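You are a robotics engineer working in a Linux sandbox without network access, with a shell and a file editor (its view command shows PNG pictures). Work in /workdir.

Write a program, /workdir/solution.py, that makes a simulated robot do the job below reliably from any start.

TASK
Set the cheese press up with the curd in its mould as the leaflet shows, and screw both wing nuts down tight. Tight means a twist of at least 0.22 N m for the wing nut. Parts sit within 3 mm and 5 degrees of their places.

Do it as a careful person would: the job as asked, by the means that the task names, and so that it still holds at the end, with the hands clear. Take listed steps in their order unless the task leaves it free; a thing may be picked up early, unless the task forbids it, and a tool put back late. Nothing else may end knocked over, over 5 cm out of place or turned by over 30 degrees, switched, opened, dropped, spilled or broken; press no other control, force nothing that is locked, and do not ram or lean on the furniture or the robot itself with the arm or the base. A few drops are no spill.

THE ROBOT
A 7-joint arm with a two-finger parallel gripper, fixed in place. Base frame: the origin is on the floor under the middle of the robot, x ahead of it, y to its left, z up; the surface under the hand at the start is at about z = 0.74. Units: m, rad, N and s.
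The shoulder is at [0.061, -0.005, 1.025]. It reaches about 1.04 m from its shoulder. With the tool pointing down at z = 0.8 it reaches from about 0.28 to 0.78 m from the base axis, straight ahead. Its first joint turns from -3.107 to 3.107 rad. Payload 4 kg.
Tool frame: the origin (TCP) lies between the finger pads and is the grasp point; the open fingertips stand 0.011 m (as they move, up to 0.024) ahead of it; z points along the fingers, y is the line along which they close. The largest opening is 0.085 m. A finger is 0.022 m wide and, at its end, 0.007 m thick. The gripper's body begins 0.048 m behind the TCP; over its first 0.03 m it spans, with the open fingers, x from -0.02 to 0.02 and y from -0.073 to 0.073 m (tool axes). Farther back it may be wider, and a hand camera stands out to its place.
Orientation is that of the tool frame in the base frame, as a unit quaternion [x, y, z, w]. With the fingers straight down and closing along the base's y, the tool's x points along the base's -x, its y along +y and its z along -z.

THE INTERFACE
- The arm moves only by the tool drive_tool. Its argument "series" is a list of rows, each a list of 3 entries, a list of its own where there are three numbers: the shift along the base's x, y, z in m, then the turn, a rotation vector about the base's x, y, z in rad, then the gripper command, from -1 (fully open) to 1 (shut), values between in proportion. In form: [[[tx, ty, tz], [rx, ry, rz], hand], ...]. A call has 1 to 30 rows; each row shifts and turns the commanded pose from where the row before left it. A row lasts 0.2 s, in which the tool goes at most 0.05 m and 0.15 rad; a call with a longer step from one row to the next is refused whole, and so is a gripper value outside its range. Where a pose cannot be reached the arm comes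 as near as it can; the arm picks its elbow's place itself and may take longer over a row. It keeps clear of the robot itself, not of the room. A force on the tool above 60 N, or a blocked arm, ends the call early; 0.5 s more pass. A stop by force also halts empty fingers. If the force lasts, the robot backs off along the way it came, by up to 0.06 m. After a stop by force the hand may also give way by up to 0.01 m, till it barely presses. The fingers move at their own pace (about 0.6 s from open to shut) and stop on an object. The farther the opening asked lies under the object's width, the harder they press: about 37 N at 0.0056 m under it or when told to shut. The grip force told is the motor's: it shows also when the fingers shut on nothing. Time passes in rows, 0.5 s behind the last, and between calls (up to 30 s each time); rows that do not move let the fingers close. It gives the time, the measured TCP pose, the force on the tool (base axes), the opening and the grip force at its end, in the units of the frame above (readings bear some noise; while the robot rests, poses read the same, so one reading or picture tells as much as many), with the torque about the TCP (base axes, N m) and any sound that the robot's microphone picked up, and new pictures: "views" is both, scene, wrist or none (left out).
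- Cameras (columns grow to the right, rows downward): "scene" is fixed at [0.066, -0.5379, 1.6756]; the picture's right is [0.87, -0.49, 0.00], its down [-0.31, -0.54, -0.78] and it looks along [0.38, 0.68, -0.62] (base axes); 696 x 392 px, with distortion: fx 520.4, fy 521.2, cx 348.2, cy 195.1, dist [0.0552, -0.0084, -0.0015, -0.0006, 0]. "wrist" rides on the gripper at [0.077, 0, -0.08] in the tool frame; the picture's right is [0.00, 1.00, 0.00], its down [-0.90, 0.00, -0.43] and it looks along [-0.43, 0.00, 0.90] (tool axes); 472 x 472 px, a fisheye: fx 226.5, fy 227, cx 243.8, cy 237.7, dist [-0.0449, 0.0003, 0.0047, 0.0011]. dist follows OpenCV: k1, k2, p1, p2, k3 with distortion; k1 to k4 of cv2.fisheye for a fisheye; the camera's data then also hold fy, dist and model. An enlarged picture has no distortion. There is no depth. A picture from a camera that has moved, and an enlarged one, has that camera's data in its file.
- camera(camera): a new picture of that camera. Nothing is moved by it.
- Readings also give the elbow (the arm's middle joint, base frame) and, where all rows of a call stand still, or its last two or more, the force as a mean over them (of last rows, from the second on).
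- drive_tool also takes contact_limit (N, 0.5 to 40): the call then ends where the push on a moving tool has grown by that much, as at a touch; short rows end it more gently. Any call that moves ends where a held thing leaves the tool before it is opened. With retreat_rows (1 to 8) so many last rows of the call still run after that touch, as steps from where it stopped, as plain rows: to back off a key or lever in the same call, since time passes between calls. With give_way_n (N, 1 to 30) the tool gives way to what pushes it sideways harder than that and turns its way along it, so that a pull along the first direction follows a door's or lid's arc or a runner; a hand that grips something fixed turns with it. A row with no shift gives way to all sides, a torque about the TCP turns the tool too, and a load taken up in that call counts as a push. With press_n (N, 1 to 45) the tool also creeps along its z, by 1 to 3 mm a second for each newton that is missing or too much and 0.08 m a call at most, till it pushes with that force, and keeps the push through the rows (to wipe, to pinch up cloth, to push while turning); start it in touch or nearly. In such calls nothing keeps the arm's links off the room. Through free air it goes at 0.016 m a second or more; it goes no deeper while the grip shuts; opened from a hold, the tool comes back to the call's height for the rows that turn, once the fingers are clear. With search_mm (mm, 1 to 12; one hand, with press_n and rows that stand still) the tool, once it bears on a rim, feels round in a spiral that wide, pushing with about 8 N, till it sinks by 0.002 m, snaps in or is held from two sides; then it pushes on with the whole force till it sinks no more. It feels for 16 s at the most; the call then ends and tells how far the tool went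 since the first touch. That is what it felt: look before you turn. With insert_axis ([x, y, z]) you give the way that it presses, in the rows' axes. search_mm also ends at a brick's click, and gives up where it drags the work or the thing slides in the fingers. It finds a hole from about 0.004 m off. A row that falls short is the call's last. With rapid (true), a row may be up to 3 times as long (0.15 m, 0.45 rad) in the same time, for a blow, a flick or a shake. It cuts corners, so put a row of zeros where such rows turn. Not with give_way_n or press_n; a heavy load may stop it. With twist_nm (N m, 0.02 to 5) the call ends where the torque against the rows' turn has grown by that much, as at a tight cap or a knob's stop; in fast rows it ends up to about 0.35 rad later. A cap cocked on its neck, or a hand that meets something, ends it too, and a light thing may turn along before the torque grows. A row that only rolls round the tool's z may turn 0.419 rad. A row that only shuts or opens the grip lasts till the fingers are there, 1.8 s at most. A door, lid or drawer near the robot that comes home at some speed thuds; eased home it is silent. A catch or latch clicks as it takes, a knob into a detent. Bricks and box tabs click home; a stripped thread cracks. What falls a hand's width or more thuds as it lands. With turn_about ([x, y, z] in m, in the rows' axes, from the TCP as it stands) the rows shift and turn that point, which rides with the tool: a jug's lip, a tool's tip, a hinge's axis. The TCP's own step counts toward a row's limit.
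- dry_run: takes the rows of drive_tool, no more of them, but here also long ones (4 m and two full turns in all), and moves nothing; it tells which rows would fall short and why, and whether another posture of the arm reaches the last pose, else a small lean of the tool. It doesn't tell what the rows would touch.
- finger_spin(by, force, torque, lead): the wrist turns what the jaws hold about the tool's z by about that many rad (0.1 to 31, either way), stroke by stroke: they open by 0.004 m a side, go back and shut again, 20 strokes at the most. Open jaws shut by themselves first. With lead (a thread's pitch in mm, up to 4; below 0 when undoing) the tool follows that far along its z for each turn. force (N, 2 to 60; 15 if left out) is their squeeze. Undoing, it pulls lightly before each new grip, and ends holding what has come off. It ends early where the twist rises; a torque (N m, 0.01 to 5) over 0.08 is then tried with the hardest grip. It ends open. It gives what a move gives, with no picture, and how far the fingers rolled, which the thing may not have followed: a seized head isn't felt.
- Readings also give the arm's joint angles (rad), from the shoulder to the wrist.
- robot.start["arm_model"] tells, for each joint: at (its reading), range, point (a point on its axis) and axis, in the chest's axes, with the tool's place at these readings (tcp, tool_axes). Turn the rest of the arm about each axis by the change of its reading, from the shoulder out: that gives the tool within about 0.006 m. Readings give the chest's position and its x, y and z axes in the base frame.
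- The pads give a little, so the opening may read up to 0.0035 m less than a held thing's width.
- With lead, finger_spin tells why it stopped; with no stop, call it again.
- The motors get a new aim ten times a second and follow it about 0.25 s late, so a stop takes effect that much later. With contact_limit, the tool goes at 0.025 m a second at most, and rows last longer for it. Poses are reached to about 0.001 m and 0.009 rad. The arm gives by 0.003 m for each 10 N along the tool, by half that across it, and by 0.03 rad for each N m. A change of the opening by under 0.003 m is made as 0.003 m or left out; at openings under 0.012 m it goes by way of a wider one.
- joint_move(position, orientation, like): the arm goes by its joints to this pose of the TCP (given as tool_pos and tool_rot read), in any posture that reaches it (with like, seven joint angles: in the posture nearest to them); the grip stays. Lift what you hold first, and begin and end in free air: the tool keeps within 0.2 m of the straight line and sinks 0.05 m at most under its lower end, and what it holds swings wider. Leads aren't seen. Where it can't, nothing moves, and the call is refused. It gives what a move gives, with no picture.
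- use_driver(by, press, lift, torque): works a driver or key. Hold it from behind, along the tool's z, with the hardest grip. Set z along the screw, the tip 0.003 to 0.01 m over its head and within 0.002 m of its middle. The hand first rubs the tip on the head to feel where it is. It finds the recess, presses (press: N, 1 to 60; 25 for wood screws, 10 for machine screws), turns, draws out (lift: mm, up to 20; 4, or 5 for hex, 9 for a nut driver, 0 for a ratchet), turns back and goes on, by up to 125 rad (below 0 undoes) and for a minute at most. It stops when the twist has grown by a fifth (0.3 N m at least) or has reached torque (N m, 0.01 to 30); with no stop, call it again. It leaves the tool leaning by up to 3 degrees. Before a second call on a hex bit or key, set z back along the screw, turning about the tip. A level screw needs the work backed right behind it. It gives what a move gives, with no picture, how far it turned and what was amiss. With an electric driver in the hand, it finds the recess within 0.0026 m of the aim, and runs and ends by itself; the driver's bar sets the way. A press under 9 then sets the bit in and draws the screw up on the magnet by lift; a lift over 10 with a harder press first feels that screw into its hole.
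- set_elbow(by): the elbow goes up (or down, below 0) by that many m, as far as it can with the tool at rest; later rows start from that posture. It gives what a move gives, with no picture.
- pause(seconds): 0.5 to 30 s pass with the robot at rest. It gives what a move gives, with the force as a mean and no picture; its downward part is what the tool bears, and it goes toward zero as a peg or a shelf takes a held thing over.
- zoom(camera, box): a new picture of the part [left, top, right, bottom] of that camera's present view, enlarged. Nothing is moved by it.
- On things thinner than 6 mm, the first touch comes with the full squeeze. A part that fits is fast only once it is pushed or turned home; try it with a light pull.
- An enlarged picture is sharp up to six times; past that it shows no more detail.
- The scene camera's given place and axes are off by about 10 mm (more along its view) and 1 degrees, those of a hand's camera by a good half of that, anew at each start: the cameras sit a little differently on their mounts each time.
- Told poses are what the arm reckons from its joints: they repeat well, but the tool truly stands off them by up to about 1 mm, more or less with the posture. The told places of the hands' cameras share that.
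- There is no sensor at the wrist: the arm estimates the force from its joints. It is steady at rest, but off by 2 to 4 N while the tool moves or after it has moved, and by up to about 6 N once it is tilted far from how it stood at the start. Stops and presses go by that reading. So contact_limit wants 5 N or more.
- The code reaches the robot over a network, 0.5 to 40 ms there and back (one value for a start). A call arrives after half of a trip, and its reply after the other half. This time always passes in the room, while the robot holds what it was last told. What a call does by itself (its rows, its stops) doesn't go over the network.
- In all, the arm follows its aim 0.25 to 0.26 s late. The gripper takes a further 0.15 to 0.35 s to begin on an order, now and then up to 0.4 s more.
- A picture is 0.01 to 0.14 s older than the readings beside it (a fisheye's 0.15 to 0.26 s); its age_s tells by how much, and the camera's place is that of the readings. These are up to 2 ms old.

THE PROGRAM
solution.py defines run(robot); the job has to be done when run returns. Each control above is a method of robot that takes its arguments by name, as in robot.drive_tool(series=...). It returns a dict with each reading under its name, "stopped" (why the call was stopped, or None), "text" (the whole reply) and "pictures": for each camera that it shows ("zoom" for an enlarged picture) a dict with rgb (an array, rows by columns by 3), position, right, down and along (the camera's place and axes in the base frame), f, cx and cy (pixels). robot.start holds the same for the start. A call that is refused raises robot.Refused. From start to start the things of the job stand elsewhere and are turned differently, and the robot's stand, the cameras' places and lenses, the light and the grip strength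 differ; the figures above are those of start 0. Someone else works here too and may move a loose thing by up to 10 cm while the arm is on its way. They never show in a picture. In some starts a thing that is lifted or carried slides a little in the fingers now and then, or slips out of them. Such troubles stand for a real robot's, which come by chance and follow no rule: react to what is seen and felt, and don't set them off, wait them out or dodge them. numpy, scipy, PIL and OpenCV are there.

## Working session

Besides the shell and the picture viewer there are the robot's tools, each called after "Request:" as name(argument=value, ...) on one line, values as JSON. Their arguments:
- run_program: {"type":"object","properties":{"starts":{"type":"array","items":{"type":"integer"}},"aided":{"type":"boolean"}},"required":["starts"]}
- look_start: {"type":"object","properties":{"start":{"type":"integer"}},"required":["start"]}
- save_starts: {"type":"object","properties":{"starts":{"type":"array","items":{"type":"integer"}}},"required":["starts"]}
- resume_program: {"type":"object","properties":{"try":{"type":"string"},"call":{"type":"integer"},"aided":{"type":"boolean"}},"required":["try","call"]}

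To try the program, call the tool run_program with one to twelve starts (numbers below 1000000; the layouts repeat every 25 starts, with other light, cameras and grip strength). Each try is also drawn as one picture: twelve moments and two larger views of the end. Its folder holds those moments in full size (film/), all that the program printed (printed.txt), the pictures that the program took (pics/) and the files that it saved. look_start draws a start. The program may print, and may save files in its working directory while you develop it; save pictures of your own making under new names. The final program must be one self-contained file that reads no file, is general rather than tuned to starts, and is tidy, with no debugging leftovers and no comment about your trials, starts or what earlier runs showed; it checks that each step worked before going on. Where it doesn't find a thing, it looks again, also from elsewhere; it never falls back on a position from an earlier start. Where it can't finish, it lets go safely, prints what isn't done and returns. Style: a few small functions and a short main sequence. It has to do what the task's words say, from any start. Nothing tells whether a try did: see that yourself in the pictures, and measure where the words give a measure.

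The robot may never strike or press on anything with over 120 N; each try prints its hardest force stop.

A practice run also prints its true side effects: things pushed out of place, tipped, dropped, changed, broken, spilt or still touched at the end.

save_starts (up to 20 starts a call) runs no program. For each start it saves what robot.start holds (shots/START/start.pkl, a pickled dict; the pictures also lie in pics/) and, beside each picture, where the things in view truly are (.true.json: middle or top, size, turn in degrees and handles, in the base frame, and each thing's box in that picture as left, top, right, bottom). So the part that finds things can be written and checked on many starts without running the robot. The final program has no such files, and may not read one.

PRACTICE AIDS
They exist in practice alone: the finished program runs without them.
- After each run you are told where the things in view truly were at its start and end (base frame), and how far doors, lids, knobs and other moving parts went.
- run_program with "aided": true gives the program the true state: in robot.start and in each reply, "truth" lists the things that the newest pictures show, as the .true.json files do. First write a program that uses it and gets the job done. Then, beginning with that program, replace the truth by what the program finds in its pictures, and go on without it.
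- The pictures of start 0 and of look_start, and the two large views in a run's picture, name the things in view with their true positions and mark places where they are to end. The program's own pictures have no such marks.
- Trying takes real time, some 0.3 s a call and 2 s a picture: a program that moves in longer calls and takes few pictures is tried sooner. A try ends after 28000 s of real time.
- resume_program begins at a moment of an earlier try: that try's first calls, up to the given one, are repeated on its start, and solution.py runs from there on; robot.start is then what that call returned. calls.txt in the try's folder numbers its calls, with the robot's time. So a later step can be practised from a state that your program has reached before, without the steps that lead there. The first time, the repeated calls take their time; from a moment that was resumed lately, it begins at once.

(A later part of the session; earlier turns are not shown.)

```bash
cd /workdir && cat src/f_find.py
```

```text
# ---------------------------------------------------------------- finding things

WING_FACES = np.array([(x * side, y, z) for x, z in ((0.013, 0.011), (0.016, 0.017))
                       for y in (-0.002, 0.002) for side in (-1, 1)])
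# For each part: points on a face that shows from above, that face's tone and how much this tone may differ.
FACES = {
    "base": (circle(0.07, 0.022)[:, :3] * [1.25, 0.84, 1], (0.0, 0.11, 4.57), (0.07, 0.18, 0.5)),
    "dish": (circle(0.02, 0.005), (0.04, 0.23, 5.17), (0.07, 0.18, 0.4)),
    "mould": (circle(0.02, 0.06), (0.0, 0.36, 4.4), (0.08, 0.4, 0.9)),
    "curd": (circle(0.012, 0.037), (0.11, 0.37, 5.15), (0.07, 0.2, 0.55)),
    "follower": (circle(0.019, 0.012), (0.08, 0.64, 4.8), (0.07, 0.25, 0.6)),
    "pusher": (circle(0.012, 0.036), (-0.07, 0.49, 4.45), (0.07, 0.24, 0.55)),
    "bar": (circle(0.01, 0.018), (0.09, 0.65, 4.87), (0.07, 0.25, 0.6)),
    "washer": (circle(0.009, 0.008), (-0.7, 0.9, 4.35), (0.28, 0.35, 0.6)),
    "nut": (WING_FACES, (0.5, 0.95, 4.95), (0.25, 0.6, 0.9)),
    "board": (circle(0.02, 0.008), (0.12, 0.73, 4.73), (0.07, 0.2, 0.4)),
}
OUTLINE_HEIGHT = {"base": 0.023, "dish": 0.022, "mould": 0.06, "curd": 0.042, "follower": 0.012, "pusher": 0.036,
                  "bar": 0.018, "washer": 0.008, "nut": 0.01, "board": 0.008}
TURNS = {"base": np.arange(0, np.pi, 0.06), "bar": np.arange(0, np.pi, 0.05), "nut": np.arange(0, 2 * np.pi, 0.17)}
ON_ITS_SIDE = frame(0.00875 * Z, np.pi / 2 * X)
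TWO_SIDED = ("mould", "curd", "pusher", "bar", "washer")
# How far a fit is expected to shift and turn a rough pose.
ON_A_TOP = np.array([0.005, 0.005, 0.0004, 0.003, 0.003, 0.1])
ON_THE_PRESS = np.array([0.002, 0.002, 0.002, 0.03, 0.03, 0.1])
KNOCKED = np.array([0.003, 0.003, 0.002, 0.08, 0.08, 0.1])
IN_THE_HAND = np.array([0.002, 0.0005, 0.002, 0.015, 0.03, 0.015])
SLIDING = np.array([0.004, 0.004, 1e-5, 1e-5, 1e-5, 0.04])
ANYHOW = np.array([0.003, 0.003, 0.003, 0.15, 0.15, 0.15])
# A line chart's cell, and the weights of a tone's three parts in it.
CELL = 0.0015
BY_BRIGHTNESS, BY_COLOUR = np.array([14.0, 24, 58]), np.array([28.0, 20, 14])


class Part:
    """A thing at a pose. One that does not rest on the table in its usual way keeps the views that show it."""

    def __init__(self, name, pose, views=()):
        self.name, self.shape, self.pose, self.views = name, SHAPES[name], pose, list(views)
        self.points = np.vstack([points_on(solid) for solid in self.shape])
        self.size, self.middle = np.linalg.norm(self.points, axis=1).max(), self.points[:, 2].max() / 2 * Z
        self.litter = NOWHERE

    @property
    def place(self):
        return self.pose[:3, 3]

    def clouds(self):
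        return [apply(self.pose, points_on(solid)) for solid in self.shape]


def level_grid(middle, reach, cell):
    count = fft.next_fast_len(int(2 * reach / cell))
    steps = (np.arange(count) - count // 2) * cell
    return middle + np.stack(np.broadcast_arrays(steps, steps[:, None], 0.0), axis=-1)


def line_chart(views, grid, weights):
    """The edges seen on a flat grid; a complex number holds each one's doubled angle."""
    lines, count = 0, 0
    for view in views:
        tone = sample(view.tone, view.pixels(grid)) * weights
        slope = (cv2.Sobel(tone, -1, 1, 0) + 1j * cv2.Sobel(tone, -1, 0, 1)) / 8
        seen = cv2.erode(view.shows(grid).astype(np.uint8), np.ones((3, 3)))
        lines += seen * (slope ** 2).sum(axis=2) / ((np.abs(slope) ** 2).sum(axis=2) + 1)
        count += seen
    return ndimage.gaussian_filter(lines / np.maximum(count, 1), 0.9)


def stencil(points, ways, size):
    """An outline, as seen along z, as the spectrum of a line chart of that size."""
    kernel, cells = np.zeros((size, size), np.complex64), np.rint(points / CELL).astype(int)
    np.add.at(kernel, (cells[:, 1], cells[:, 0]), -(ways[:, :2] @ [1, 1j]) ** 2)
    kernel /= np.maximum(abs(kernel), 1)
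    return fft.fft2(kernel / abs(kernel).sum()).conj()


def peaks(lines, stencils, allowed):
    """The cells at which an outline shows best, from the best down: score, cell and the stencil's number."""
    spectrum = fft.fft2(lines.astype(np.complex64))
    best, which = np.full(lines.shape, -1, np.float32), np.zeros(lines.shape, int)
    for number, outline in enumerate(stencils):
        score = fft.ifft2(spectrum * outline).real
        which[score > best], best = number, np.maximum(best, score)
    tops = allowed & (best == ndimage.maximum_filter(best, 11))
    return ranked((best[at], at, which[at]) for at in zip(*np.nonzero(tops)))


def likely_poses(name, views, middle, reach):
    """Poses on the table at which the part's outline shows best, each with its score."""
    rest, level = ON_ITS_SIDE if name == "nut" else np.eye(4), OUTLINE_HEIGHT[name]
    edges = own_edges(SHAPES[name], rest, 9 * Z)
    edges = edges[(abs(apply(rest, edges[:, :3])[:, 2] - level) < 0.0055) & (abs(edges[:, 3:] @ rest[2, :3]) < 0.5)]
    grid = level_grid(np.r_[middle[:2], TABLE + level], reach + Part(name, rest).size, CELL)
    poses = [frame(turn=turn * Z) @ rest for turn in TURNS.get(name, [0.0])]
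    stencils = (stencil(apply(pose, edges[:, :3]), edges[:, 3:] @ pose[:3, :3].T, len(grid)) for pose in poses)
    within = np.linalg.norm(grid[..., :2] - middle[:2], axis=2) < reach
    found = peaks(line_chart(views, grid, BY_BRIGHTNESS), stencils, within)
    return [(score, shifted(poses[number], grid[at] - level * Z)) for score, at, number in found[:40]]


def strangeness(name, tones, tipped):
    """How far these tones are from that of the part's face, which may be in shade if it is tipped: from 0 to 1."""
    _, usual, leeway = FACES[name]
    return np.minimum(1.0, 0.15 * (((tones - usual) / leeway / ((1.2, 1.6, 2.5) if tipped else 1)) ** 2).sum(axis=-1))


def off_colour(name, pose, views, others=()):
    points = apply(pose, FACES[name][0][:, :3])
    tones = np.vstack([sample(view.tone, view.pixels(points))[in_sight(points, view, others)] for view in views])
    return strangeness(name, np.median(tones, axis=0), pose[2, 2] < 0.9) if len(tones) else 0.3


def match_score(name, pose, views, others):
    return agreement(SHAPES[name], pose, views, others) - off_colour(name, pose, views, others)


def showing(views, name, pose):
    """Those of the views that hold a fair share of the part."""
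    points = apply(pose, Part(name, pose).points)
    return [view for view in views if view.shows(points).mean() > 0.2]


def curd_rests(top, board):
    """Ways in which the curd may rest with its top at about this place, each with a doubt.

    It stands on the table or on its board, or leans on the board's edge, which tips it away from the board.
    """
    away = (top - board.place) * [1, 1, 0] if board else X
    far, way = np.linalg.norm(away), np.arctan2(away[1], away[0])
    rests = [(0.2 * (far < 0.063), 0.038, 0, way), (0.1 * (far > 0.05), 0.046, 0, way),
             (0.2 * (not 0.048 < far < 0.08), 0.0425, np.interp(far, [0.056, 0.061, 0.074], [0.31, 0.25, 0.165]), way)]
    rests += [(0.08, 0.043, 0.25, turn) for turn in ALL_ROUND[::3]]
    return [(doubt, frame([*top[:2], TABLE + height], tilt * heading(turn + np.pi / 2)) @ frame(-0.038 * Z))
            for doubt, height, tilt, turn in rests]


def settled(name, pose, views, others):
    """The part's exact pose, from a rough one."""
    if name != "curd":
        return best_fit(SHAPES[name], [(0, pose)], views, ON_A_TOP, 0.005, others)
    guesses = curd_rests(pose[:3, 3], next((other for other in others if other.name == "board"), None))
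    return best_fit(SHAPES[name], guesses, views, [0.003, 0.003, 0.0006, 0.02, 0.02, 0.1], 0.003, others)


def in_the_open(place, views, room):
    """Whether no wall or board hides this place from all of the pictures."""
    lines = [np.linspace(view.camera[:3, 3], place + 0.02 * Z, 60) for view in views]
    return not len(room) or any(cdist(line, room).min() > 0.013 for line in lines)


def find(name, views, middle, reach, others=(), room=()):
    """The best match for the part near middle, away from the other parts, with its score."""
    def free(place):
        return all(distance(other.shape, other.pose, place) > 0.006 for other in others if other.name != "board")

    guesses = [(score - off_colour(name, pose, views), pose) for score, pose in likely_poses(name, views, middle, reach)
               if free(pose[:3, 3] + 0.005 * Z)]
    matches = [(0.0, None)]
    for _, pose in ranked(guesses):
        near = showing(views, name, pose)
        if near and in_the_open(pose[:3, 3], near, room):
            pose = settled(name, pose, near, others)
            matches.append((match_score(name, pose, near, others), pose))
        if len(matches) > 3 or matches[-1][0] > 0.7:
            break
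    return ranked(matches)[0]


def attitudes(part, size):
    """The part turned every way about its middle: for each tilt, the poses and their outlines from above."""
    for tilt in np.radians(np.arange(0, 91 if part.name in TWO_SIDED else 181, 18)):
        poses, stencils = [], []
        for spin in np.radians(np.arange(0, 180, 30)) if part.name in TURNS and 0 < tilt < np.pi else [0]:
            tipped = frame(turn=tilt * X) @ frame(-part.middle, spin * Z)
            edges = own_edges(part.shape, tipped, 0.33 * Z)
            for turn in np.linspace(0, 2 * np.pi, 60 if part.name == "bar" else 24, endpoint=False):
                poses.append(frame(turn=turn * Z) @ tipped)
                points = apply(poses[-1], edges[:, :3])
                stencils.append(stencil(points / (1 - points[:, 2:] / 0.33), edges[:, 3:] @ poses[-1][:3, :3].T, size))
        yield poses, stencils


def unexplained(view, others):
    """A copy of the view in which the edges of these known parts are blanked out."""
    rest = copy(view)
    rest.clear = view.clear.copy()
    for other in others:
        edges = visible_edges(other.shape, other.pose, view)
        ends = [view.pixels(apply(other.pose, edges[:, :3] + by * edges[:, 3:])) for by in (-0.003, 0.003)]
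        cv2.polylines(rest.clear, np.stack(ends, axis=1).round().astype(np.int32), False, 0, 2)
    return rest


def litter_round(place, view, known):
    """Points of the table near this place that show sharp edges of no known part, such as those of a cloth."""
    grid = level_grid(np.r_[place[:2], TABLE + 0.006], 0.06, CELL)
    busy = ndimage.gaussian_filter(abs(line_chart([unexplained(view, known)], grid, 0.17 * BY_BRIGHTNESS)), 2)
    points = grid[::2, ::2][busy[::2, ::2] > 0.3]
    return points[in_sight(points, view, known)]


def glimpses(part, rests, places):
    """Rough poses, in any attitude, at which single pictures seem to show the part near those places."""
    tile = level_grid(0 * Z, 0.07 + np.linalg.norm(part.points - part.middle, axis=1).max(), CELL)
    tilts, inner = list(attitudes(part, len(tile))), np.linalg.norm(tile, axis=2) < 0.07
    for view, place in [(view, place + part.middle) for view in rests for place in places]:
        eye = view.camera[:3, 3]
        facing = frame(place, swing(Z, eye - place))
        grid = apply(facing, tile)
        alike = view.shows(grid) & (strangeness(part.name, sample(view.tone, view.pixels(grid)), True) < 0.25)
        allowed = inner & (ndimage.uniform_filter(alike * 1.0, int(part.size / CELL)) > 0.2)
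        lines = 0.3 * line_chart([view], grid, BY_COLOUR) + 0.7 * line_chart([rests[view]], grid, BY_COLOUR)
        for poses, stencils in tilts if allowed.any() else ():
            for score, at, number in peaks(lines, stencils, allowed)[:2]:
                spot = eye + (grid[at] - eye) * (place[2] - eye[2]) / (grid[at][2] - eye[2])
                pose = shifted(facing, spot - place) @ poses[number]
                yield score - off_colour(part.name, pose, [view]) / 2, pose, view


def in_depth(part, pose, view, views, others):
    """Both poses that have this outline in one picture, each moved along its line of sight until the others agree."""
    ray, mirror = apply(pose, part.middle) - view.camera[:3, 3], np.eye(4)
    mirror[:3] -= 2 * np.outer(ray, np.r_[ray, -ray @ apply(pose, part.middle)]) / (ray @ ray)
    for way in (pose, mirror @ pose @ np.diag([1, -1, 1, 1])):
        way = fitted(part.shape, way, [view], ANYHOW, (0.003, 0.0015), others)
        trials = [shifted(way, share * ray) for share in np.arange(-0.12, 0.12, 0.008)]
        yield max(trials, key=lambda trial: agreement(part.shape, trial, views) - 5 * unsupported(part, trial, others))


def unsupported(part, pose, others):
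    """How far the part would float in the air, or reach into the table or another part."""
    points = apply(pose, part.points)
    gaps = [distance(other.shape, other.pose, points).min() for other in others]
    return abs(min(gaps + [points[:, 2].min() - TABLE]))


def right_way_up(part, pose, views, others):
    """Its bore and its seam tell the pusher's ends apart. Of two like ends, the upper or nearer one is the top."""
    ways = [pose, pose @ frame(2 * part.middle, np.pi * X)]
    if part.name == "pusher":
        return max(ways, key=lambda way: outline_shown(PUSHER_IN_DETAIL, way, views, others))
    up = Z - 0.3 * heading(bearing(pose[:3, 3]))
    return max(ways, key=lambda way: way[:3, 2] @ up) if part.name in TWO_SIDED else pose


def at_rest(part, pose):
    """The pose after the part has tipped over on the table, on to the side that is under its middle."""
    faces, middle = ConvexHull(part.points).equations, apply(pose, part.middle)
    under = faces[np.argmax(faces[:, :3] @ pose[2, :3] / (faces @ np.r_[part.middle, 1])), :3]
    pose = frame(middle, swing(pose[:3, :3] @ under, -Z)) @ shifted(pose, -middle)
    return shifted(pose, -over_the_table(pose, part.points) * Z)


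def leading(matches, part, each):
    """The matches from the best down, but no more than so many at each place."""
    middles = []
    for match in ranked(matches):
        middle = apply(match[1], part.middle)
        if sum(np.linalg.norm(middle - other) < 0.03 for other in middles) < each:
            middles.append(middle)
            yield match


def find_fallen(name, views, places, seat, others, room):
    """The best match for a part that may lie anyhow near those places, or have fallen into its seat; with its score."""
    def judged(guess):
        near = showing(views, name, guess)
        if not near:
            return -1.0, guess
        pose = right_way_up(part, best_fit(part.shape, [(0, guess)], near, ANYHOW, 0.003, others), near, others)
        doubt = 0.25 * (len(near) == 1) + 30 * max(0.0, unsupported(part, pose, others) - 0.002)
        return match_score(name, pose, [rests[view] for view in near], others) - doubt, pose

    def possible(pose, view):
        seen = in_sight(apply(pose, part.points), view, others).mean() > 0.4
        return seen and unsupported(part, pose, others) < 0.025 and in_the_open(pose[:3, 3], [view], room)

    part, rests = Part(name, seat), {view: unexplained(view, others) for view in views}
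    hints = [hint for hint in ranked(glimpses(part, rests, places))[:400] if possible(*hint[1:])]
    hints = list(leading(hints, part, 8))[:32]
    guesses = [guess for hint in hints for guess in in_depth(part, *hint[1:], views, others)]
    guesses += [seat @ frame(turn=spin * Z) for spin in (ALL_ROUND[:12:2] if name == "nut" else [0])]
    matches, chance = [], np.random.default_rng(0)
    for match in list(leading(map(judged, guesses), part, 1))[:3]:
        match = ranked([match, judged(match[1] @ frame(0.012 * Z, np.pi * X))])[0]
        for shake in (0.0, 1.5, 1.0, 1.5, 1.0) * 2:
            guess = nudged(match[1], shake * ANYHOW * chance.normal(size=6)) if shake else at_rest(part, match[1])
            match = ranked([match, judged(guess)])[0]
        matches.append(match)
    return ranked(matches)[0]


def stereo_points(first, second, offset):
    """Points of the room, from two fisheye pictures that were taken a few centimetres apart."""
    greys = [cv2.cvtColor(shot["rgb"], cv2.COLOR_RGB2GRAY) for shot in (first, second)]
    here = cv2.goodFeaturesToTrack(greys[0], 4000, 0.001, 3)
    there = cv2.calcOpticalFlowPyrLK(*greys, here, None, winSize=(13, 13))[0]
    back = cv2.calcOpticalFlowPyrLK(*greys[::-1], there, None, winSize=(13, 13))[0]
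    cameras, rays = [told_camera(shot) @ offset for shot in (first, second)], []
    for shot, camera, pixels in zip((first, second), cameras, (here, there)):
        slopes = cv2.fisheye.undistortPoints(pixels, *lens_of(shot))[:, 0]
        rays.append(np.c_[slopes, np.ones(len(slopes))] @ camera[:3, :3].T)
    normal, step = np.cross(*rays), (cameras[1] - cameras[0])[:3, 3]
    size = np.linalg.norm(normal, axis=1) + 1e-9
    depth = (np.cross(step, rays[1]) * normal).sum(axis=1) / size ** 2
    good = (np.linalg.norm(back - here, axis=2)[:, 0] < 0.3) & (abs(normal @ step) / size < 0.002) & (depth > 0.1)
    return (cameras[0][:3, 3] + rays[0] * depth[:, None])[good]


def grain_at(shot, offset, points):
    """The fine texture of a fisheye picture, brought to even strength, where these points would show."""
    grey = np.log(shot["rgb"].sum(axis=2, dtype=np.float32) + 60)
    fine = cv2.GaussianBlur(grey, (0, 0), 1.2) - cv2.GaussianBlur(grey, (0, 0), 3)
    fine /= np.sqrt(cv2.GaussianBlur(fine ** 2, (0, 0), 5) + 1e-5)
    rays = apply(inverse(told_camera(shot) @ offset), points)
    slopes = rays[..., :2] / np.maximum(rays[..., 2:], 0.001)
    pixels = cv2.fisheye.distortPoints(slopes.reshape(1, -1, 2), *lens_of(shot)).reshape(slopes.shape)
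    return sample(fine, pixels) * (np.linalg.norm(slopes, axis=-1) < 1.6)


def wall_points(pairs, offset, middle, cloud):
    """Points on the upright plane near middle on which the pairs of pictures agree best; none if they do not agree."""
    grid, chart, best = level_grid(middle, 0.6, 0.005), 0, (0.55, NOWHERE)
    for pair in pairs:
        for height in np.arange(0.03, 0.26, 0.008):
            one, other = (grain_at(shot, offset, grid + height * Z) for shot in pair)
            chart += np.dstack([2 * one * other, (one ** 2 + other ** 2) * (one * other != 0)])
    distances, along = np.arange(0.15, 0.6, 0.004), np.arange(-0.7, 0.7, 0.014)[:, None]
    for way in np.radians(np.arange(360)):
        lines = distances[:, None, None] * heading(way) + along * heading(way + np.pi / 2)
        alike, seen = sample(chart, (lines[:, 20:-20, :2] + middle[:2] - grid[0, 0, :2]) / 0.005).sum(axis=1).T
        hidden = ((cloud - middle) @ heading(way) > distances[:, None] + 0.03).mean(axis=1)
        scores = alike / (seen + 400) - hidden
        best = max(best, (scores.max(), middle + lines[scores.argmax()]), key=lambda wall: wall[0])
    return np.vstack([best[1] + height * Z for height in np.arange(0, 0.66, 0.02)])


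def board_points(cloud):
    """Evenly spread points on the steep boards that the cloud shows, such as the leaflet, down to the table."""
    chance, faces = np.random.default_rng(0), [NOWHERE]
    while len(cloud) > 100:
        a, b, c = cloud[chance.integers(len(cloud), size=(3, 1500))]
        normals = np.cross(b - a, c - a)
        normals /= np.linalg.norm(normals, axis=1, keepdims=True) + 1e-12
        gaps = abs(normals @ cloud.T - (normals * a).sum(axis=1, keepdims=True))
        steep = np.linalg.norm(normals[:, :2], axis=1) > 0.6
        gap = gaps[((gaps < 0.007).sum(axis=1) * steep).argmax()]
        on, cloud = cloud[gap < 0.01], cloud[gap > 0.025]
        if len(on) < 100:
            break
        middle = on.mean(axis=0)
        normal = np.linalg.svd(on - middle, full_matrices=False)[2][2]
        along = np.cross(normal, Z) / np.linalg.norm(normal[:2])
        up = np.cross(along, normal)
        ends = np.percentile((on - middle) @ along, [1, 99]) + [-0.025, 0.025]
        rises = (np.arange(TABLE, np.percentile(on[:, 2], 99) + 0.02, 0.015) - middle[2]) / up[2]
        faces.append(np.array([middle + far * along + rise * up for far in np.arange(*ends, 0.015) for rise in rises]))
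    return np.vstack(faces)


def room_points(pairs, offset, middle):
    """Points on the wall and the boards that stand round middle."""
    cloud = np.vstack([stereo_points(*pair, offset) for pair in pairs])
    cloud = cloud[(np.linalg.norm(cloud - middle, axis=1) < 0.5) & (cloud[:, 2] > TABLE + 0.05)]
    wall = wall_points(pairs, offset, middle, cloud)
    return np.vstack([wall, board_points(cloud[cdist(cloud, wall).min(axis=1, initial=1) > 0.05])])


def in_fingers(name, pose, views, others, slides):
    """The pose of a held part, which may have slid down or turned between the pads, and how well it shows.

    A small part's distance from the camera is poorly told by its size, so that is taken from where it sat.
    """
    shape, tool, eye = SHAPES[name], views[0].tool, views[0].camera[:3, 3]
    if name == "curd":
        across = (inverse(pose) @ tool)[:, 1]
        shape = [Placed(solid, np.eye(4) - 0.088 * np.outer(across, across)) for solid in shape]
    pads = apply(tool, 0.012 * Z)
    guesses = [(0.02 * bool(slide) + 0.12 * bool(pitch),
                frame(pads - slide * Z, pitch * tool[:3, 1]) @ shifted(pose, -pads))
               for slide in slides for pitch in (0, -0.2, 0.2)]
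    guesses += [(0, shifted(pose, aside * tool[:3, 1])) for aside in (-0.002, 0.002) if name == "dish"]
    seen = best_fit(shape, guesses, views, IN_THE_HAND, 0.0018, others, tool[:3, :3])
    score = agreement(shape, seen, views, others)
    if name in ("dish", "bar"):
        return seen, score
    middle = apply(seen, own_edges(shape, seen, eye)[:, :3]).mean(axis=0)
    ray, moved = (middle - eye) / np.linalg.norm(middle - eye), middle - apply(pose @ inverse(seen), middle)
    too_far, sunk = np.linalg.lstsq(np.vstack([np.c_[ray, -Z], [0.15, 0]]), np.r_[moved, 0], rcond=None)[0]
    return shifted(seen, -ray * (too_far if 0.002 < sunk < 2 * max(slides) else moved @ ray)), score
```

```bash
cd /workdir && cat src/c_shapes.py | sed -n 1,154p; cat lib.py | head -60
```

```text
# ---------------------------------------------------------------- shapes

def segment(start, end):
    """Points along a straight edge, each with the edge's direction."""
    way = np.subtract(end, start)
    length = np.linalg.norm(way)
    count = int(np.clip(length / 0.002, 3, 30))
    return np.c_[start + np.outer((np.arange(count) + 0.5) / count, way), np.tile(way / length, (count, 1))]


def circle(radius, height, x=0.0):
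    angles = np.linspace(0, 2 * np.pi, int(np.clip(radius * 3200, 20, 80)), endpoint=False)
    cos, sin = np.cos(angles), np.sin(angles)
    return np.c_[x + radius * cos, radius * sin, np.full(len(cos), height), -sin, cos, 0 * cos]


class Tube:
    """An upright cylinder, hollow where it has a bore, and wider at the top by its flare."""

    def __init__(self, radius, low, high, bore=0.0, x=0.0, flare=0.0):
        self.radius, self.low, self.high, self.bore, self.x, self.flare = radius, low, high, bore, x, flare

    def distance(self, points):
        up = points[..., 2]
        out = np.hypot(points[..., 0] - self.x, points[..., 1]) - self.flare * (up - self.low) / (self.high - self.low)
        wall = np.maximum(out - self.radius, self.bore - out) if self.bore else out - self.radius
        return np.maximum(wall, np.maximum(self.low - up, up - self.high))

    def edges(self, eye):
        """Its rims, and its two flanks as seen from the eye."""
        rims = [circle(radius + more, height, self.x) for radius in (self.radius, self.bore) if radius
                for height, more in ((self.low, 0), (self.high, self.flare))]
        toward = np.arctan2(eye[1], eye[0] - self.x)
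        aside = np.arccos(self.radius / max(self.radius, np.hypot(eye[1], eye[0] - self.x)))
        feet = [self.x * X + self.radius * heading(toward + side * aside) for side in (-1, 1) if not self.flare]
        return np.vstack(rims + [segment(foot + self.low * Z, foot + self.high * Z) for foot in feet])


class Hoop:
    """A level ring of round section: a rolled rim."""

    def __init__(self, radius, height, section):
        self.radius, self.height, self.section = radius, height, section

    def distance(self, points):
        out = np.hypot(points[..., 0], points[..., 1]) - self.radius
        return np.hypot(out, points[..., 2] - self.height) - self.section

    def edges(self, eye):
        core = circle(self.radius, self.height)
        aside = np.cross(core[:, 3:], eye - core[:, :3])
        aside = np.c_[self.section * aside / np.linalg.norm(aside, axis=1, keepdims=True), 0 * aside]
        return np.vstack([core - aside, core + aside])


class Prism:
    """A convex outline, drawn out between two levels of a frame of its own."""

    def __init__(self, outline, low, high, pose=np.eye(4)):
        self.rings = [apply(pose, np.c_[outline, np.full(len(outline), level)]) for level in (low, high)]
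        self.faces = np.unique(ConvexHull(np.vstack(self.rings)).equations.round(6), axis=0)

    def distance(self, points):
        return (points @ self.faces[:, :3].T + self.faces[:, 3]).max(axis=-1)

    def edges(self, eye):
        sides = [segment(ring[k - 1], ring[k]) for ring in self.rings for k in range(len(ring))]
        return np.vstack(sides + [segment(*ends) for ends in zip(*self.rings)])


class Placed:
    """A solid that stands at a pose within a larger shape."""

    def __init__(self, solid, pose):
        self.solid, self.pose, self.back = solid, pose, inverse(pose)

    def distance(self, points):
        return self.solid.distance(apply(self.back, points))

    def edges(self, eye):
        edges = self.solid.edges(apply(self.back, eye))
        return np.c_[apply(self.pose, edges[:, :3]), edges[:, 3:] @ self.pose[:3, :3].T]


def block(xs, ys, zs):
    return Prism([(xs[0], ys[0]), (xs[1], ys[0]), (xs[1], ys[1]), (xs[0], ys[1])], *zs)


def distance(shape, pose, points):
    """How far the points lie outside a shape that stands at that pose."""
    local = apply(inverse(pose), points)
    return np.min([solid.distance(local) for solid in shape], axis=0)


def points_on(solid):
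    return np.vstack([solid.edges(eye)[:, :3] for eye in (X, Y)])[::2]


def corners_of(prisms):
    return np.vstack([ring for prism in prisms for ring in prism.rings])


def over_the_table(pose, points):
    """How high the lowest of these points stands at that pose."""
    return apply(pose, points)[:, 2].min() - TABLE


def hand_shape(opening, shorter=0.0):
    """The fingers, their links and the palm, in the tool frame."""
    half, tip = opening / 2, fingertip(opening)
    y_and_z = frame(turn=np.ones(3) * 2 * np.pi / 3 ** 1.5)
    fingers = [solid for side in (-1, 1) for solid in (
        block((-0.011, 0.011), (side * half, side * (half + 0.007)), (tip - 0.038, tip - shorter)),
        block((-0.007, 0.007), (side * half, side * (half + 0.015)), (tip - 0.038, tip - 0.009)),
        Prism([(side * (half + 0.003), tip - 0.038), (side * (half + 0.024), tip - 0.038), (side * 0.073, -0.06),
               (side * 0.06, -0.085), (side * 0.005, -0.085)], -0.017, 0.017, y_and_z))]
    return fingers + [block((-0.038, 0.038), (-0.04, 0.04), (-0.085, -0.06))]


def pad_sides(opening):
    """The light side of each finger pad, which faces the hand camera."""
    half, tip = opening / 2, fingertip(opening)
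    return [block((0.0108, 0.011), (side * (half + 0.00155), side * (half + 0.0066)), (tip - 0.0378, tip - 0.004))
            for side in (-1, 1)]


WRIST = [block((-0.043, 0.043), (-0.046, 0.046), (-0.25, -0.08)),
         block((-0.06, 0.06), (-0.06, 0.06), (-0.37, -0.25)),
         block((0.04, 0.106), (-0.019, 0.019), (-0.12, -0.071)),
         block((-0.066, -0.035), (-0.023, 0.023), (-0.13, -0.085)),
         block((0.03, 0.081), (-0.049, 0.049), (-0.186, -0.14))]

POST_X, POST_TOP = 0.072, 0.152
WING = np.array([(0.0087, 0.0035), (0.0207, 0.0095), (0.0207, 0.022), (0.0125, 0.023), (0.008, 0.012)])
SHAPES = {
    "base": [block((-0.0947, 0.0947), (-0.0617, 0.0617), (0.003, 0.022)), Tube(0.038, 0.022, 0.025, bore=0.0351)]
    + [Tube(radius, low, high, x=x) for x in (-POST_X, POST_X)
       for radius, low, high in ((0.009, 0.022, 0.026), (0.0069, 0.026, 0.115), (0.0036, 0.115, POST_TOP))],
    "dish": [Hoop(0.053, 0.0203, 0.0017), Hoop(0.0315, 0.0076, 0.0016), Tube(0.046, 0.0045, 0.0073),
             Tube(0.0465, 0.004, 0.02, bore=0.0445, flare=0.0075)],
    "mould": [Hoop(0.0278, 0.061, 0.001), Tube(0.0285, 0, 0.061, bore=0.0269)],
    "curd": [Tube(0.0244, 0.001, 0.037)],
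    "follower": [Tube(0.0251, 0, 0.012), Tube(0.009, 0.012, 0.035), Tube(0.0076, 0.035, 0.0363)],
    "pusher": [Tube(0.0197, 0, 0.036)],
    "bar": [block((-0.092, 0.092), (-0.015, 0.015), (0, 0.018))]
    + [Tube(0.0047, 0, 0.018, x=x) for x in (-POST_X, POST_X)],
    "washer": [Tube(0.0129, 0, 0.008, bore=0.0047)],
    "nut": [Tube(0.00875, 0, 0.012, bore=0.004)]
    + [Prism(WING * (side, 1), -0.002, 0.002, frame(turn=np.pi / 2 * X)) for side in (-1, 1)],
    "board": [Tube(0.043, 0, 0.008)],
}
PUSHER_IN_DETAIL = [Tube(0.0197, 0, 0.026, bore=0.0103), Tube(0.0197, 0.026, 0.036)]
import glob,pickle,time,sys,os
for _f in sorted(glob.glob('/workdir/src/[a-y]_*.py')): exec(compile(open(_f).read(),_f,'exec'))
_vi=View.__init__
def _init(s,p,*a): _vi(s,p,*a); s.raw=p
View.__init__=_init
from mont import mont
np.set_printoptions(precision=2,suppress=True,linewidth=170)
NAMES={'press base':'base','whey dish':'dish','cheese mould':'mould','curd':'curd','follower disc':'follower','pusher block':'pusher','press bar':'bar','thick washer':'washer','wing nut':'nut','curd board':'board'}
HEIGHT={'base':.152,'dish':.022,'mould':.06,'curd':.038,'follower':.036,'pusher':.036,'bar':.018,'washer':.008,'board':.008}
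def true_poses(truth):
    out=[]
    for t in truth:
        k=NAMES.get(t['name'])
        if not k: continue
        c=np.array(t['centre']); yaw=np.radians(t['yaw'])
        if k=='nut': P=frame(c,yaw*Z)@frame(turn=np.pi/2*X)@frame(-.0115*Z)
        else: P=frame(c-HEIGHT[k]/2*Z,yaw*Z)
        out.append((k,P))
    return out
def load(s):
    L=pickle.load(open(f'/workdir/data/{s}.pkl','rb'))
    import lay
    T=true_poses(L['truth'])
    if not any(k=='board' for k,_ in T):
        T+=[x for x in true_poses(lay.things(s%25)) if x[0]=='board']
    return L,T
def overlay(view,items,others=(),scale=1,crop=None):
    im=view.raw['rgb'][...,::-1].copy()
    if scale!=1: im=cv2.resize(im,None,fx=scale,fy=scale,interpolation=cv2.INTER_CUBIC)
    for shape,pose in items:
        e=visible_edges(shape,pose,view,others)
        for u in view.pixels(apply(pose,e[:,:3])): cv2.circle(im,tuple(int(round(((a+.5)*scale-.5)*16)) for a in u),12,(0,255,0),-1,cv2.LINE_AA,4)
    return im
def getlog(run):
    L=pickle.load(open(glob.glob(f'/workdir/runs/{run}*/log.pkl')[0],'rb'))['log']
    return L
MOUNT = frame([0.0769, 0, -0.081], -0.4451 * Y) @ frame(turn=np.pi / 2 * Z)
def view_of(e,later=None):
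    l=later or e
    if 'offset' in e: return View(e['pic'],l['offset'],e['tool'],e['width'])
    return View(e['pic'],inverse(MOUNT)@l['mount'],told_camera(e['pic'])@inverse(MOUNT),e['width'])
def after(L,e):
    return L[min(len(L)-1,[x['n'] for x in L].index(e['n'])+1)]
```

```bash
cd /workdir && cat src/b_arm.py src/d_view.py src/g_plan.py
```

```text
# ---------------------------------------------------------------- the arm

def route(start, goal, step=0.04, long_way=False):
    """Poses along a straight line to the goal, turning the short or the long way round."""
    (lean0, yaw0), (lean1, yaw1) = lean_and_yaw(start), lean_and_yaw(goal)
    shift, turn = (goal - start)[:3, 3], wrap(yaw1 - yaw0)
    turn -= long_way * np.copysign(2 * np.pi, turn)
    rows = max(np.linalg.norm(shift) / step, (abs(turn) + np.linalg.norm(lean1 - lean0)) / 0.125)
    return [hand_pose(start[:3, 3] + t * shift, yaw0 + t * turn, lean0 + t * (lean1 - lean0))
            for t in np.linspace(0, 1, int(rows) + 2)[1:]]


def wrist_of(pose):
    return pose[:3, 3] - HAND_LENGTH * pose[:3, 2] - SHOULDER


def pulled_in(pose):
    """The pose, brought as much nearer to the robot as the arm's length asks for."""
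    wrist = wrist_of(pose)
    excess = np.hypot(*wrist[:2]) - np.sqrt(0.722 ** 2 - wrist[2] ** 2)
    return shifted(pose, -max(0.0, excess) * heading(np.arctan2(wrist[1], wrist[0])))


def strain(pose):
    """How near the arm, with its elbow up, comes to its limits at this pose; 0 is at ease."""
    wrist = wrist_of(pose)
    stretch, out = np.linalg.norm(wrist), heading(np.arctan2(wrist[1], wrist[0]))
    drop = np.arccos(np.clip((FOREARM ** 2 + stretch ** 2 - UPPER_ARM ** 2) / (2 * FOREARM * stretch), -1, 1))
    slope = np.arcsin(wrist[2] / stretch) - drop
    forearm = np.cos(slope) * out + np.sin(slope) * Z
    hinge = swing(forearm, pose[:3, 2])
    bend = np.linalg.norm(hinge)
    twist = np.arccos(np.clip(hinge @ np.cross(Z, out) / (bend + 1e-9), -1, 1))
    roll = np.arctan2(pose[:3, 0] @ hinge, pose[:3, 0] @ np.cross(pose[:3, 2], hinge))
    excess = [(stretch - 0.7) / 0.015, (stretch - 0.726) / 0.001, (0.33 - stretch) / 0.02,
              (0.5 - bend) / 0.2, (bend - 1.75) / 0.1, (twist - 2.0) / 0.3, (abs(roll) - 2.2) / 0.25]
    return (np.maximum(excess, 0) ** 2).sum()


class Arm:
    """Drives the tool and keeps track of the pose and the opening that were asked for."""

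    def __init__(self, robot):
        self.robot = robot
        self.reading = robot.start
        self.aim = self.pose
        self.opening = WIDEST

    @property
    def pose(self):
        return frame(self.reading["tool_pos"], Rotation.from_quat(self.reading["tool_rot"]).as_rotvec())

    def follow(self, poses, **limits):
        """Runs through the poses; returns why it ended early, or None."""
        hand = float(np.clip(1 - 2 * self.opening / WIDEST, -1, 1))
        for first in range(0, len(poses), 30):
            rows = []
            for pose in poses[first:first + 30]:
                rows.append([list((pose - self.aim)[:3, 3]), list(turn_of(pose @ inverse(self.aim))), hand])
                self.aim = pose
            self.reading = self.robot.drive_tool(series=rows, **limits)
            why = self.reading["stopped"] or ("out of reach" if "out of reach" in self.reading["text"] else None)
            if why:
                self.aim = self.pose
                return why
            lag = np.r_[(self.pose - self.aim)[:3, 3], turn_of(self.pose @ inverse(self.aim))]
            self.aim = nudged(self.aim, 0.3 * lag)
        return None

    def move(self, goal, step=0.04, **limits):
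        return self.follow(route(self.aim, goal, step), **limits)

    def jump(self, goal):
        """Goes by the joints to a pose in free air, with the elbow up; returns whether it could."""
        direction = bearing(goal[:3, 3])
        like = [direction, 0.4, 0, 1.5, 0, 1.1, wrap(lean_and_yaw(goal)[1] - direction)]
        try:
            self.reading = self.robot.joint_move(position=list(goal[:3, 3]), like=like,
                                                 orientation=list(Rotation.from_matrix(goal[:3, :3]).as_quat()))
        except self.robot.Refused:
            return False
        self.aim = self.pose
        return True

    def grip(self, opening):
        self.opening = opening
        self.follow([self.aim])
        return self.reading["width"]

    def rest(self, seconds=0.5):
        self.reading = self.robot.pause(seconds=seconds)
        return self.reading


# ---------------------------------------------------------------- pictures

# A tone is tint, warmth and brightness. Toward an edge's contrast, a change of colour counts for more than
# one of brightness, which may be a shadow.
TONES = np.float32([[-1, 1, 0], [2, 0, 1], [-1, -1, 0]])
CONTRAST = np.array([[-1, 2, -1], [1, 0, -1], [1, 1, 1]]).T / np.sqrt([6, 2, 3]) * [3, 1.5, 0.9]
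FAINT = 0.02


def sample(image, pixels):
    if not pixels.size:
        return np.zeros(pixels.shape[:-1] + image.shape[2:])
    flat = np.clip(pixels, -9, 9999).astype(np.float32).reshape(-1, pixels.shape[-2], 2)
    return cv2.remap(image, flat, None, cv2.INTER_LINEAR).reshape(pixels.shape[:-1] + image.shape[2:])


def lens_of(picture):
    matrix = [[picture["f"], 0, picture["cx"]], [0, picture["fy"], picture["cy"]], [0, 0, 1]]
    return np.array(matrix), np.array(picture["dist"])


def told_camera(picture):
    axes = np.array([picture["right"], picture["down"], picture["along"]]).T
    return frame(picture["position"], Rotation.from_matrix(axes).as_rotvec())


class View:
    """An enlarged picture of the hand camera, with the hand's pose and opening at that moment."""

    def __init__(self, picture, offset, tool, opening):
        self.told, self.tool, self.opening = told_camera(picture), tool, opening
        self.camera = self.told @ offset
        self.focal, self.centre = picture["f"], np.array([picture["cx"], picture["cy"]])
        colour = cv2.GaussianBlur(picture["rgb"].astype(np.float32), (0, 0), 0.9) + 25
        self.tone, self.level = np.log(colour) @ TONES, cv2.GaussianBlur(colour, (0, 0), 3)
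        self.slopes = [cv2.Sobel(colour, -1, *order, scale=1 / 8) for order in ((1, 0), (0, 1))]
        self.clear = np.pad(np.ones(np.subtract(self.tone.shape[:2], 2), np.float32), 1)
        for solid in hand_shape(opening, shorter=0.0045):
            outline = cv2.convexHull(self.pixels(apply(self.tool, corners_of([solid]))).astype(np.int32))
            cv2.fillConvexPoly(self.clear, outline, 0)
        self.clear = cv2.erode(self.clear, np.ones((7, 7)))

    def pixels(self, points):
        rays = (points - self.camera[:3, 3]) @ self.camera[:3, :3]
        return self.focal * rays[..., :2] / np.maximum(rays[..., 2:], 0.005) + self.centre

    def shows(self, points):
        return sample(self.clear, self.pixels(points)) > 0.99

    def contrast(self, pixels, across, offsets=0):
        """How fast the colour changes in those directions, at or beside those pixels."""
        slope = sum(sample(self.slopes[k], pixels + offsets) * across[..., k:k + 1] for k in (0, 1))
        return np.linalg.norm(slope / (sample(self.level, pixels) + 1e-6) @ CONTRAST, axis=-1)


class Eye:
    """The hand camera, with its offset from where it is told to be once that is measured."""

    def __init__(self, robot, arm):
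        self.robot, self.arm = robot, arm
        self.lens = robot.start["pictures"]["wrist"]
        self.mount, self.offset = inverse(arm.pose) @ told_camera(self.lens), np.eye(4)

    def whole(self):
        self.arm.rest()
        return self.robot.camera(camera="wrist")["pictures"]["wrist"]

    def zoom(self, middle, half):
        """An enlarged picture of a square that is given by the slopes of its rays."""
        corners = np.clip(middle + half * np.array([[-1, -1], [1, -1], [1, 1], [-1, 1]]), -2, 2)
        u, v = cv2.fisheye.distortPoints(corners[None].astype(float), *lens_of(self.lens))[0].T
        last = len(self.lens["rgb"]) - 1
        box = np.clip([max(u[0], u[3]), max(v[0], v[1]), min(u[1], u[2]), min(v[2], v[3])], 0, last)
        self.arm.rest()
        picture = self.robot.zoom(camera="wrist", box=[int(edge) for edge in box])["pictures"]["zoom"]
        return View(picture, self.offset, self.arm.pose, self.arm.reading["width"])

    def look(self, point, radius):
        """An enlarged picture of a ball of that radius round the point."""
        ray = apply(inverse(self.arm.pose @ self.mount @ self.offset), point)
        return self.zoom(ray[:2] / ray[2], max(0.15, radius * np.linalg.norm(ray) / ray[2] ** 2))

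    def look_at_fingers(self, opening):
        self.arm.grip(opening)
        view = self.look(self.arm.pose[:3, 3], opening / 2 + 0.02)
        view.clear[3:-3, 3:-3] = 1
        return view


# ---------------------------------------------------------------- planning

# A grip: the width between the fingers, the opening asked to hold it, the openings to take it and to let it
# go, and how high the fingertips stay over the part's underside.
Grip = namedtuple("Grip", "width tight wide free height")
GRIPS = {
    "dish": Grip(0.004, 0.0, 0.03, 0.02, None),
    "mould": Grip(0.057, 0.052, 0.077, 0.07, 0.038),
    "curd": Grip(0.047, 0.0445, 0.07, 0.06, 0.024),
    "follower": Grip(0.018, 0.01, 0.04, 0.026, 0.016),
    "pusher": Grip(0.04, 0.032, 0.06, 0.052, 0.02),
    "bar": Grip(0.03, 0.022, 0.05, 0.042, 0.003),
    "washer": Grip(0.025, 0.017, 0.045, 0.036, 0.0015),
    "nut": Grip(0.0414, 0.033, 0.06, 0.054, 0.0015),
    "disc": Grip(0.0502, 0.043, 0.07, 0.062, None),
    "boss": Grip(0.0175, 0.01, 0.035, 0.028, None),
    "edge": Grip(0.018, 0.01, 0.04, 0.026, None),
}
# Where a fallen part can be taken from any side: the grip, its height on the part's axis and its turn about that.
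RESCUES = {
    "mould": [("mould", 0.031, 0)],
    "curd": [("curd", 0.019, 0)],
    "follower": [("disc", 0.006, 0), ("follower", 0.027, 0)],
    "pusher": [("pusher", 0.018, 0)],
    "washer": [("washer", 0.004, 0)],
    "nut": [("nut", 0.016, np.pi / 2), ("boss", 0.006, 0)],
}
# The height at which the empty hand travels, and the price of a pose at which it would hit something.
OVERHEAD = 0.99
CRASH = 30


def pitched_grasp(width, height, pitch):
    """The hand astride the z axis, closing along y and leant about it, with its lowest corner at that height."""
    tips = np.array([0.012 * np.sin(pitch), 0, height + 0.011 * abs(np.sin(pitch))])
    return hand_pose(tips, 0, lean_toward(0, pitch)) @ frame(-fingertip(width) * Z)


def spins_of(name, pose):
    """The turns of a part about its own axis that make no difference at this pose."""
    return [0, np.pi] if name == "bar" or (name == "nut" and pose[2, 2] < 0.7) else ALL_ROUND


def on_the_table(pose):
    return pose[2, 3] < TABLE + 0.015


def grasps(name, pose, seat):
    """The hand's poses in the part's frame, each with a price and a grip.

    A lying nut that is to be stood up is gripped so that the camera will then be on top of the hand.
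    """
    grip = GRIPS[name]
    if name == "dish":
        rim = frame([0, 0.0525, 0.022], -0.45 * X) @ frame(0.011 * Z)
        return [(0, rim @ hand_pose(0 * Z, yaw), grip) for yaw in (0, np.pi)]
    pitches, frames = [0, 8, 16, 24, 32, 40, -10, -20], [np.eye(4)]
    if name == "nut" and pose[2, 2] > 0.7:
        frames = [frame(0.008 * Z, np.pi / 2 * Z)]
    elif name == "nut":
        frames = [inverse(ON_ITS_SIDE) @ frame(-0.0157 * Y, yaw * Z) for yaw in (-np.pi / 2, np.pi / 2)]
        if seat[2, 2] > 0.7:
            pitches, frames = [0, -12, -24, -36], frames[:1]
    upright = [(4 * pitch ** 2 - 2 * min(pitch, 0) * (name != "nut"),
                own @ pitched_grasp(grip.width, grip.height, pitch), grip)
               for pitch in np.radians(pitches) for own in frames]
    rolls = (-0.17, 0.17, -0.3, 0.3) if name == "bar" else ()
    return upright + [(price + 3 + 50 * roll ** 2, frame(0.015 * abs(roll) * Z, roll * X) @ grasp, grip)
                      for roll in rolls for price, grasp, _ in upright[:3]]


def rescue_grasps(name):
    """Grasps from all sides, with the fingertips more or less far past the axis; the bar is taken by its faces."""
    if name == "bar":
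        return [(0, frame(0.009 * Z, side * np.pi / 2 * X) @ pitched_grasp(0.018, -0.004, pitch), GRIPS["edge"])
                for side in (-1, 1) for pitch in (0, 0.35)]
    sides = [(hand_pose(height * Z, turn, lean_toward(turn, pitch)), GRIPS[grip])
             for grip, height, turn in RESCUES.get(name, []) for pitch in wrap(ALL_ROUND)]
    return [(5 - 400 * depth, pose @ frame((depth - fingertip(grip.width)) * Z), grip)
            for depth in (0.009, 0.005, 0.002) for pose, grip in sides]


def eased(pose, points):
    """The hand's pose, leaning no more than the table has room for, and so low that these points of it just touch."""
    if abs(pose[2, 1]) > 0.7:
        lean, yaw = lean_and_yaw(pose)
        lean *= 0.8 / np.linalg.norm(lean)
    else:
        yaw = np.arctan2(pose[0, 1], -pose[1, 1])
        lean = lean_toward(yaw, np.clip(np.arctan2(pose[:3, 2] @ heading(yaw), -pose[2, 2]), -0.45, 0.95))
    pose = hand_pose(pose[:3, 3], yaw, lean)
    return shifted(pose, -over_the_table(pose, points) * Z)


def squared(part, hold):
    """How a part sits in the hand once the pads have pressed its sides flat and brought it to their middle."""
    if part.name == "dish":
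        return hold
    axis = hold[:3, 2]
    hold = frame(0.015 * Z, swing(axis, axis * (Y if abs(axis[1]) > 0.7 else X + Z))) @ frame(-0.015 * Z) @ hold
    return shifted(hold, -apply(hold, part.middle)[1] * Y)


def backed_off(pose, by=0.03):
    return pose @ frame(-by * Z)


def overhead(pose):
    return pulled_in(shifted(pose, max(0.0, OVERHEAD - pose[2, 3]) * Z))


class Clutter:
    """The points round a place that the hand has to keep clear of, the poses at which it has failed, and litter."""

    def __init__(self, room, parts, place, barred=(), litter=NOWHERE):
        self.barred, self.litter = barred, litter
        clouds = [room] + [cloud for part in parts for cloud in part.clouds()]
        clouds = [cloud[np.linalg.norm(cloud - place, axis=1) < 0.42] for cloud in clouds]
        clouds = [np.vstack([clouds[0], 9 * Z])] + [cloud for cloud in clouds[1:] if len(cloud)]
        self.points, self.starts = np.vstack(clouds), np.cumsum([0] + [len(cloud) for cloud in clouds[:-1]])

    def gaps(self, shape, pose):
        """The gap to each solid, to the room (less a margin for its rough measure) and to the table."""
        gaps = np.minimum.reduceat(distance(shape, pose, self.points), self.starts)
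        return np.r_[gaps[0] - 0.012, gaps[1:], over_the_table(pose, corners_of(WRIST)) - 0.005]

    def price(self, shape, pose):
        gaps = self.gaps(shape, pose)
        failures = sum(np.linalg.norm(pose - failed) < 0.4 for failed in self.barred)
        trodden = min(6, 0.15 * (distance(shape, pose, self.litter) < 0.008).sum()) if len(self.litter) else 0
        crowding = ((np.maximum(0.016 - gaps, 0) / 0.008) ** 2).sum() + CRASH * (gaps < 0.001).sum()
        return crowding + 15 * failures + trodden

    def blocks(self, shape, pose):
        """Whether the hand would surely meet something at this pose, or has already done so."""
        gaps = self.gaps(shape, pose)
        met = any(np.linalg.norm((pose - failed) * [1, 1, 1, 15]) < 0.3 for failed in self.barred)
        return met or gaps[0] < -0.01 or gaps[1:].min() < -0.001


def best_pose(poses, clutter, opening):
    """The pose that is easiest to reach and has most room, after its price."""
    shape, best = hand_shape(opening) + WRIST, (np.inf, 0)
    prices = [strain(pose) + strain(shifted(pose, 0.05 * Z)) / 4 for pose in poses]
    for index in np.argsort(prices):
        if prices[index] < best[0]:
            crowding = max(clutter.price(shape, pose) for pose in (poses[index], backed_off(poses[index])))
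            best = min(best, (prices[index] + crowding, index))
    return best[0], poses[best[1]]


def skimming(poses, points, press, floor):
    """The poses, set so low that these points of the hand just clear the floor, and the press where they pass it."""
    heights = []
    for pose in poses:
        x, y, z = apply(inverse(press) @ pose, points).T
        heights.append(pose[2, 3] + (np.where((abs(x) < 0.115) & (abs(y) < 0.08), 0.18, floor) - z).max())
    heights = ndimage.maximum_filter1d(heights, 3)
    return [shifted(pose, (height - pose[2, 3]) * Z) for pose, height in zip(poses, heights)]


def flight(start, goal, shape, room, detours, settle=list):
    """Poses from start to goal, at the heights that settle gives them; the hand turns where there is most room."""
    here, there = start[:3, 3], goal[:3, 3]
    clutter, best = Clutter(room, [], (here + there) / 2), (np.inf, None)
    for via in [(here + there) / 2, here, there] + detours:
        before, after = shifted(start, via - here), shifted(goal, via - there)
        for long_way in (False, True):
            poses = [start] + route(start, before) + route(before, after, long_way=long_way) + route(after, goal)
            poses = [pulled_in(pose) for pose in settle(poses)]
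            price = 0.1 * sum(pose[2, 3] - TABLE for pose in poses) + max(map(strain, poses))
            if price < best[0]:
                price += max(clutter.price(shape, pose) for pose in poses[::3])
                best = least([best, (price, poses)])
    if max(clutter.gaps(shape, pose)[0] < -0.012 for pose in best[1][4:] + best[1][-1:]):
        raise Missed("there is no free way for the hand")
    return best[1]
```

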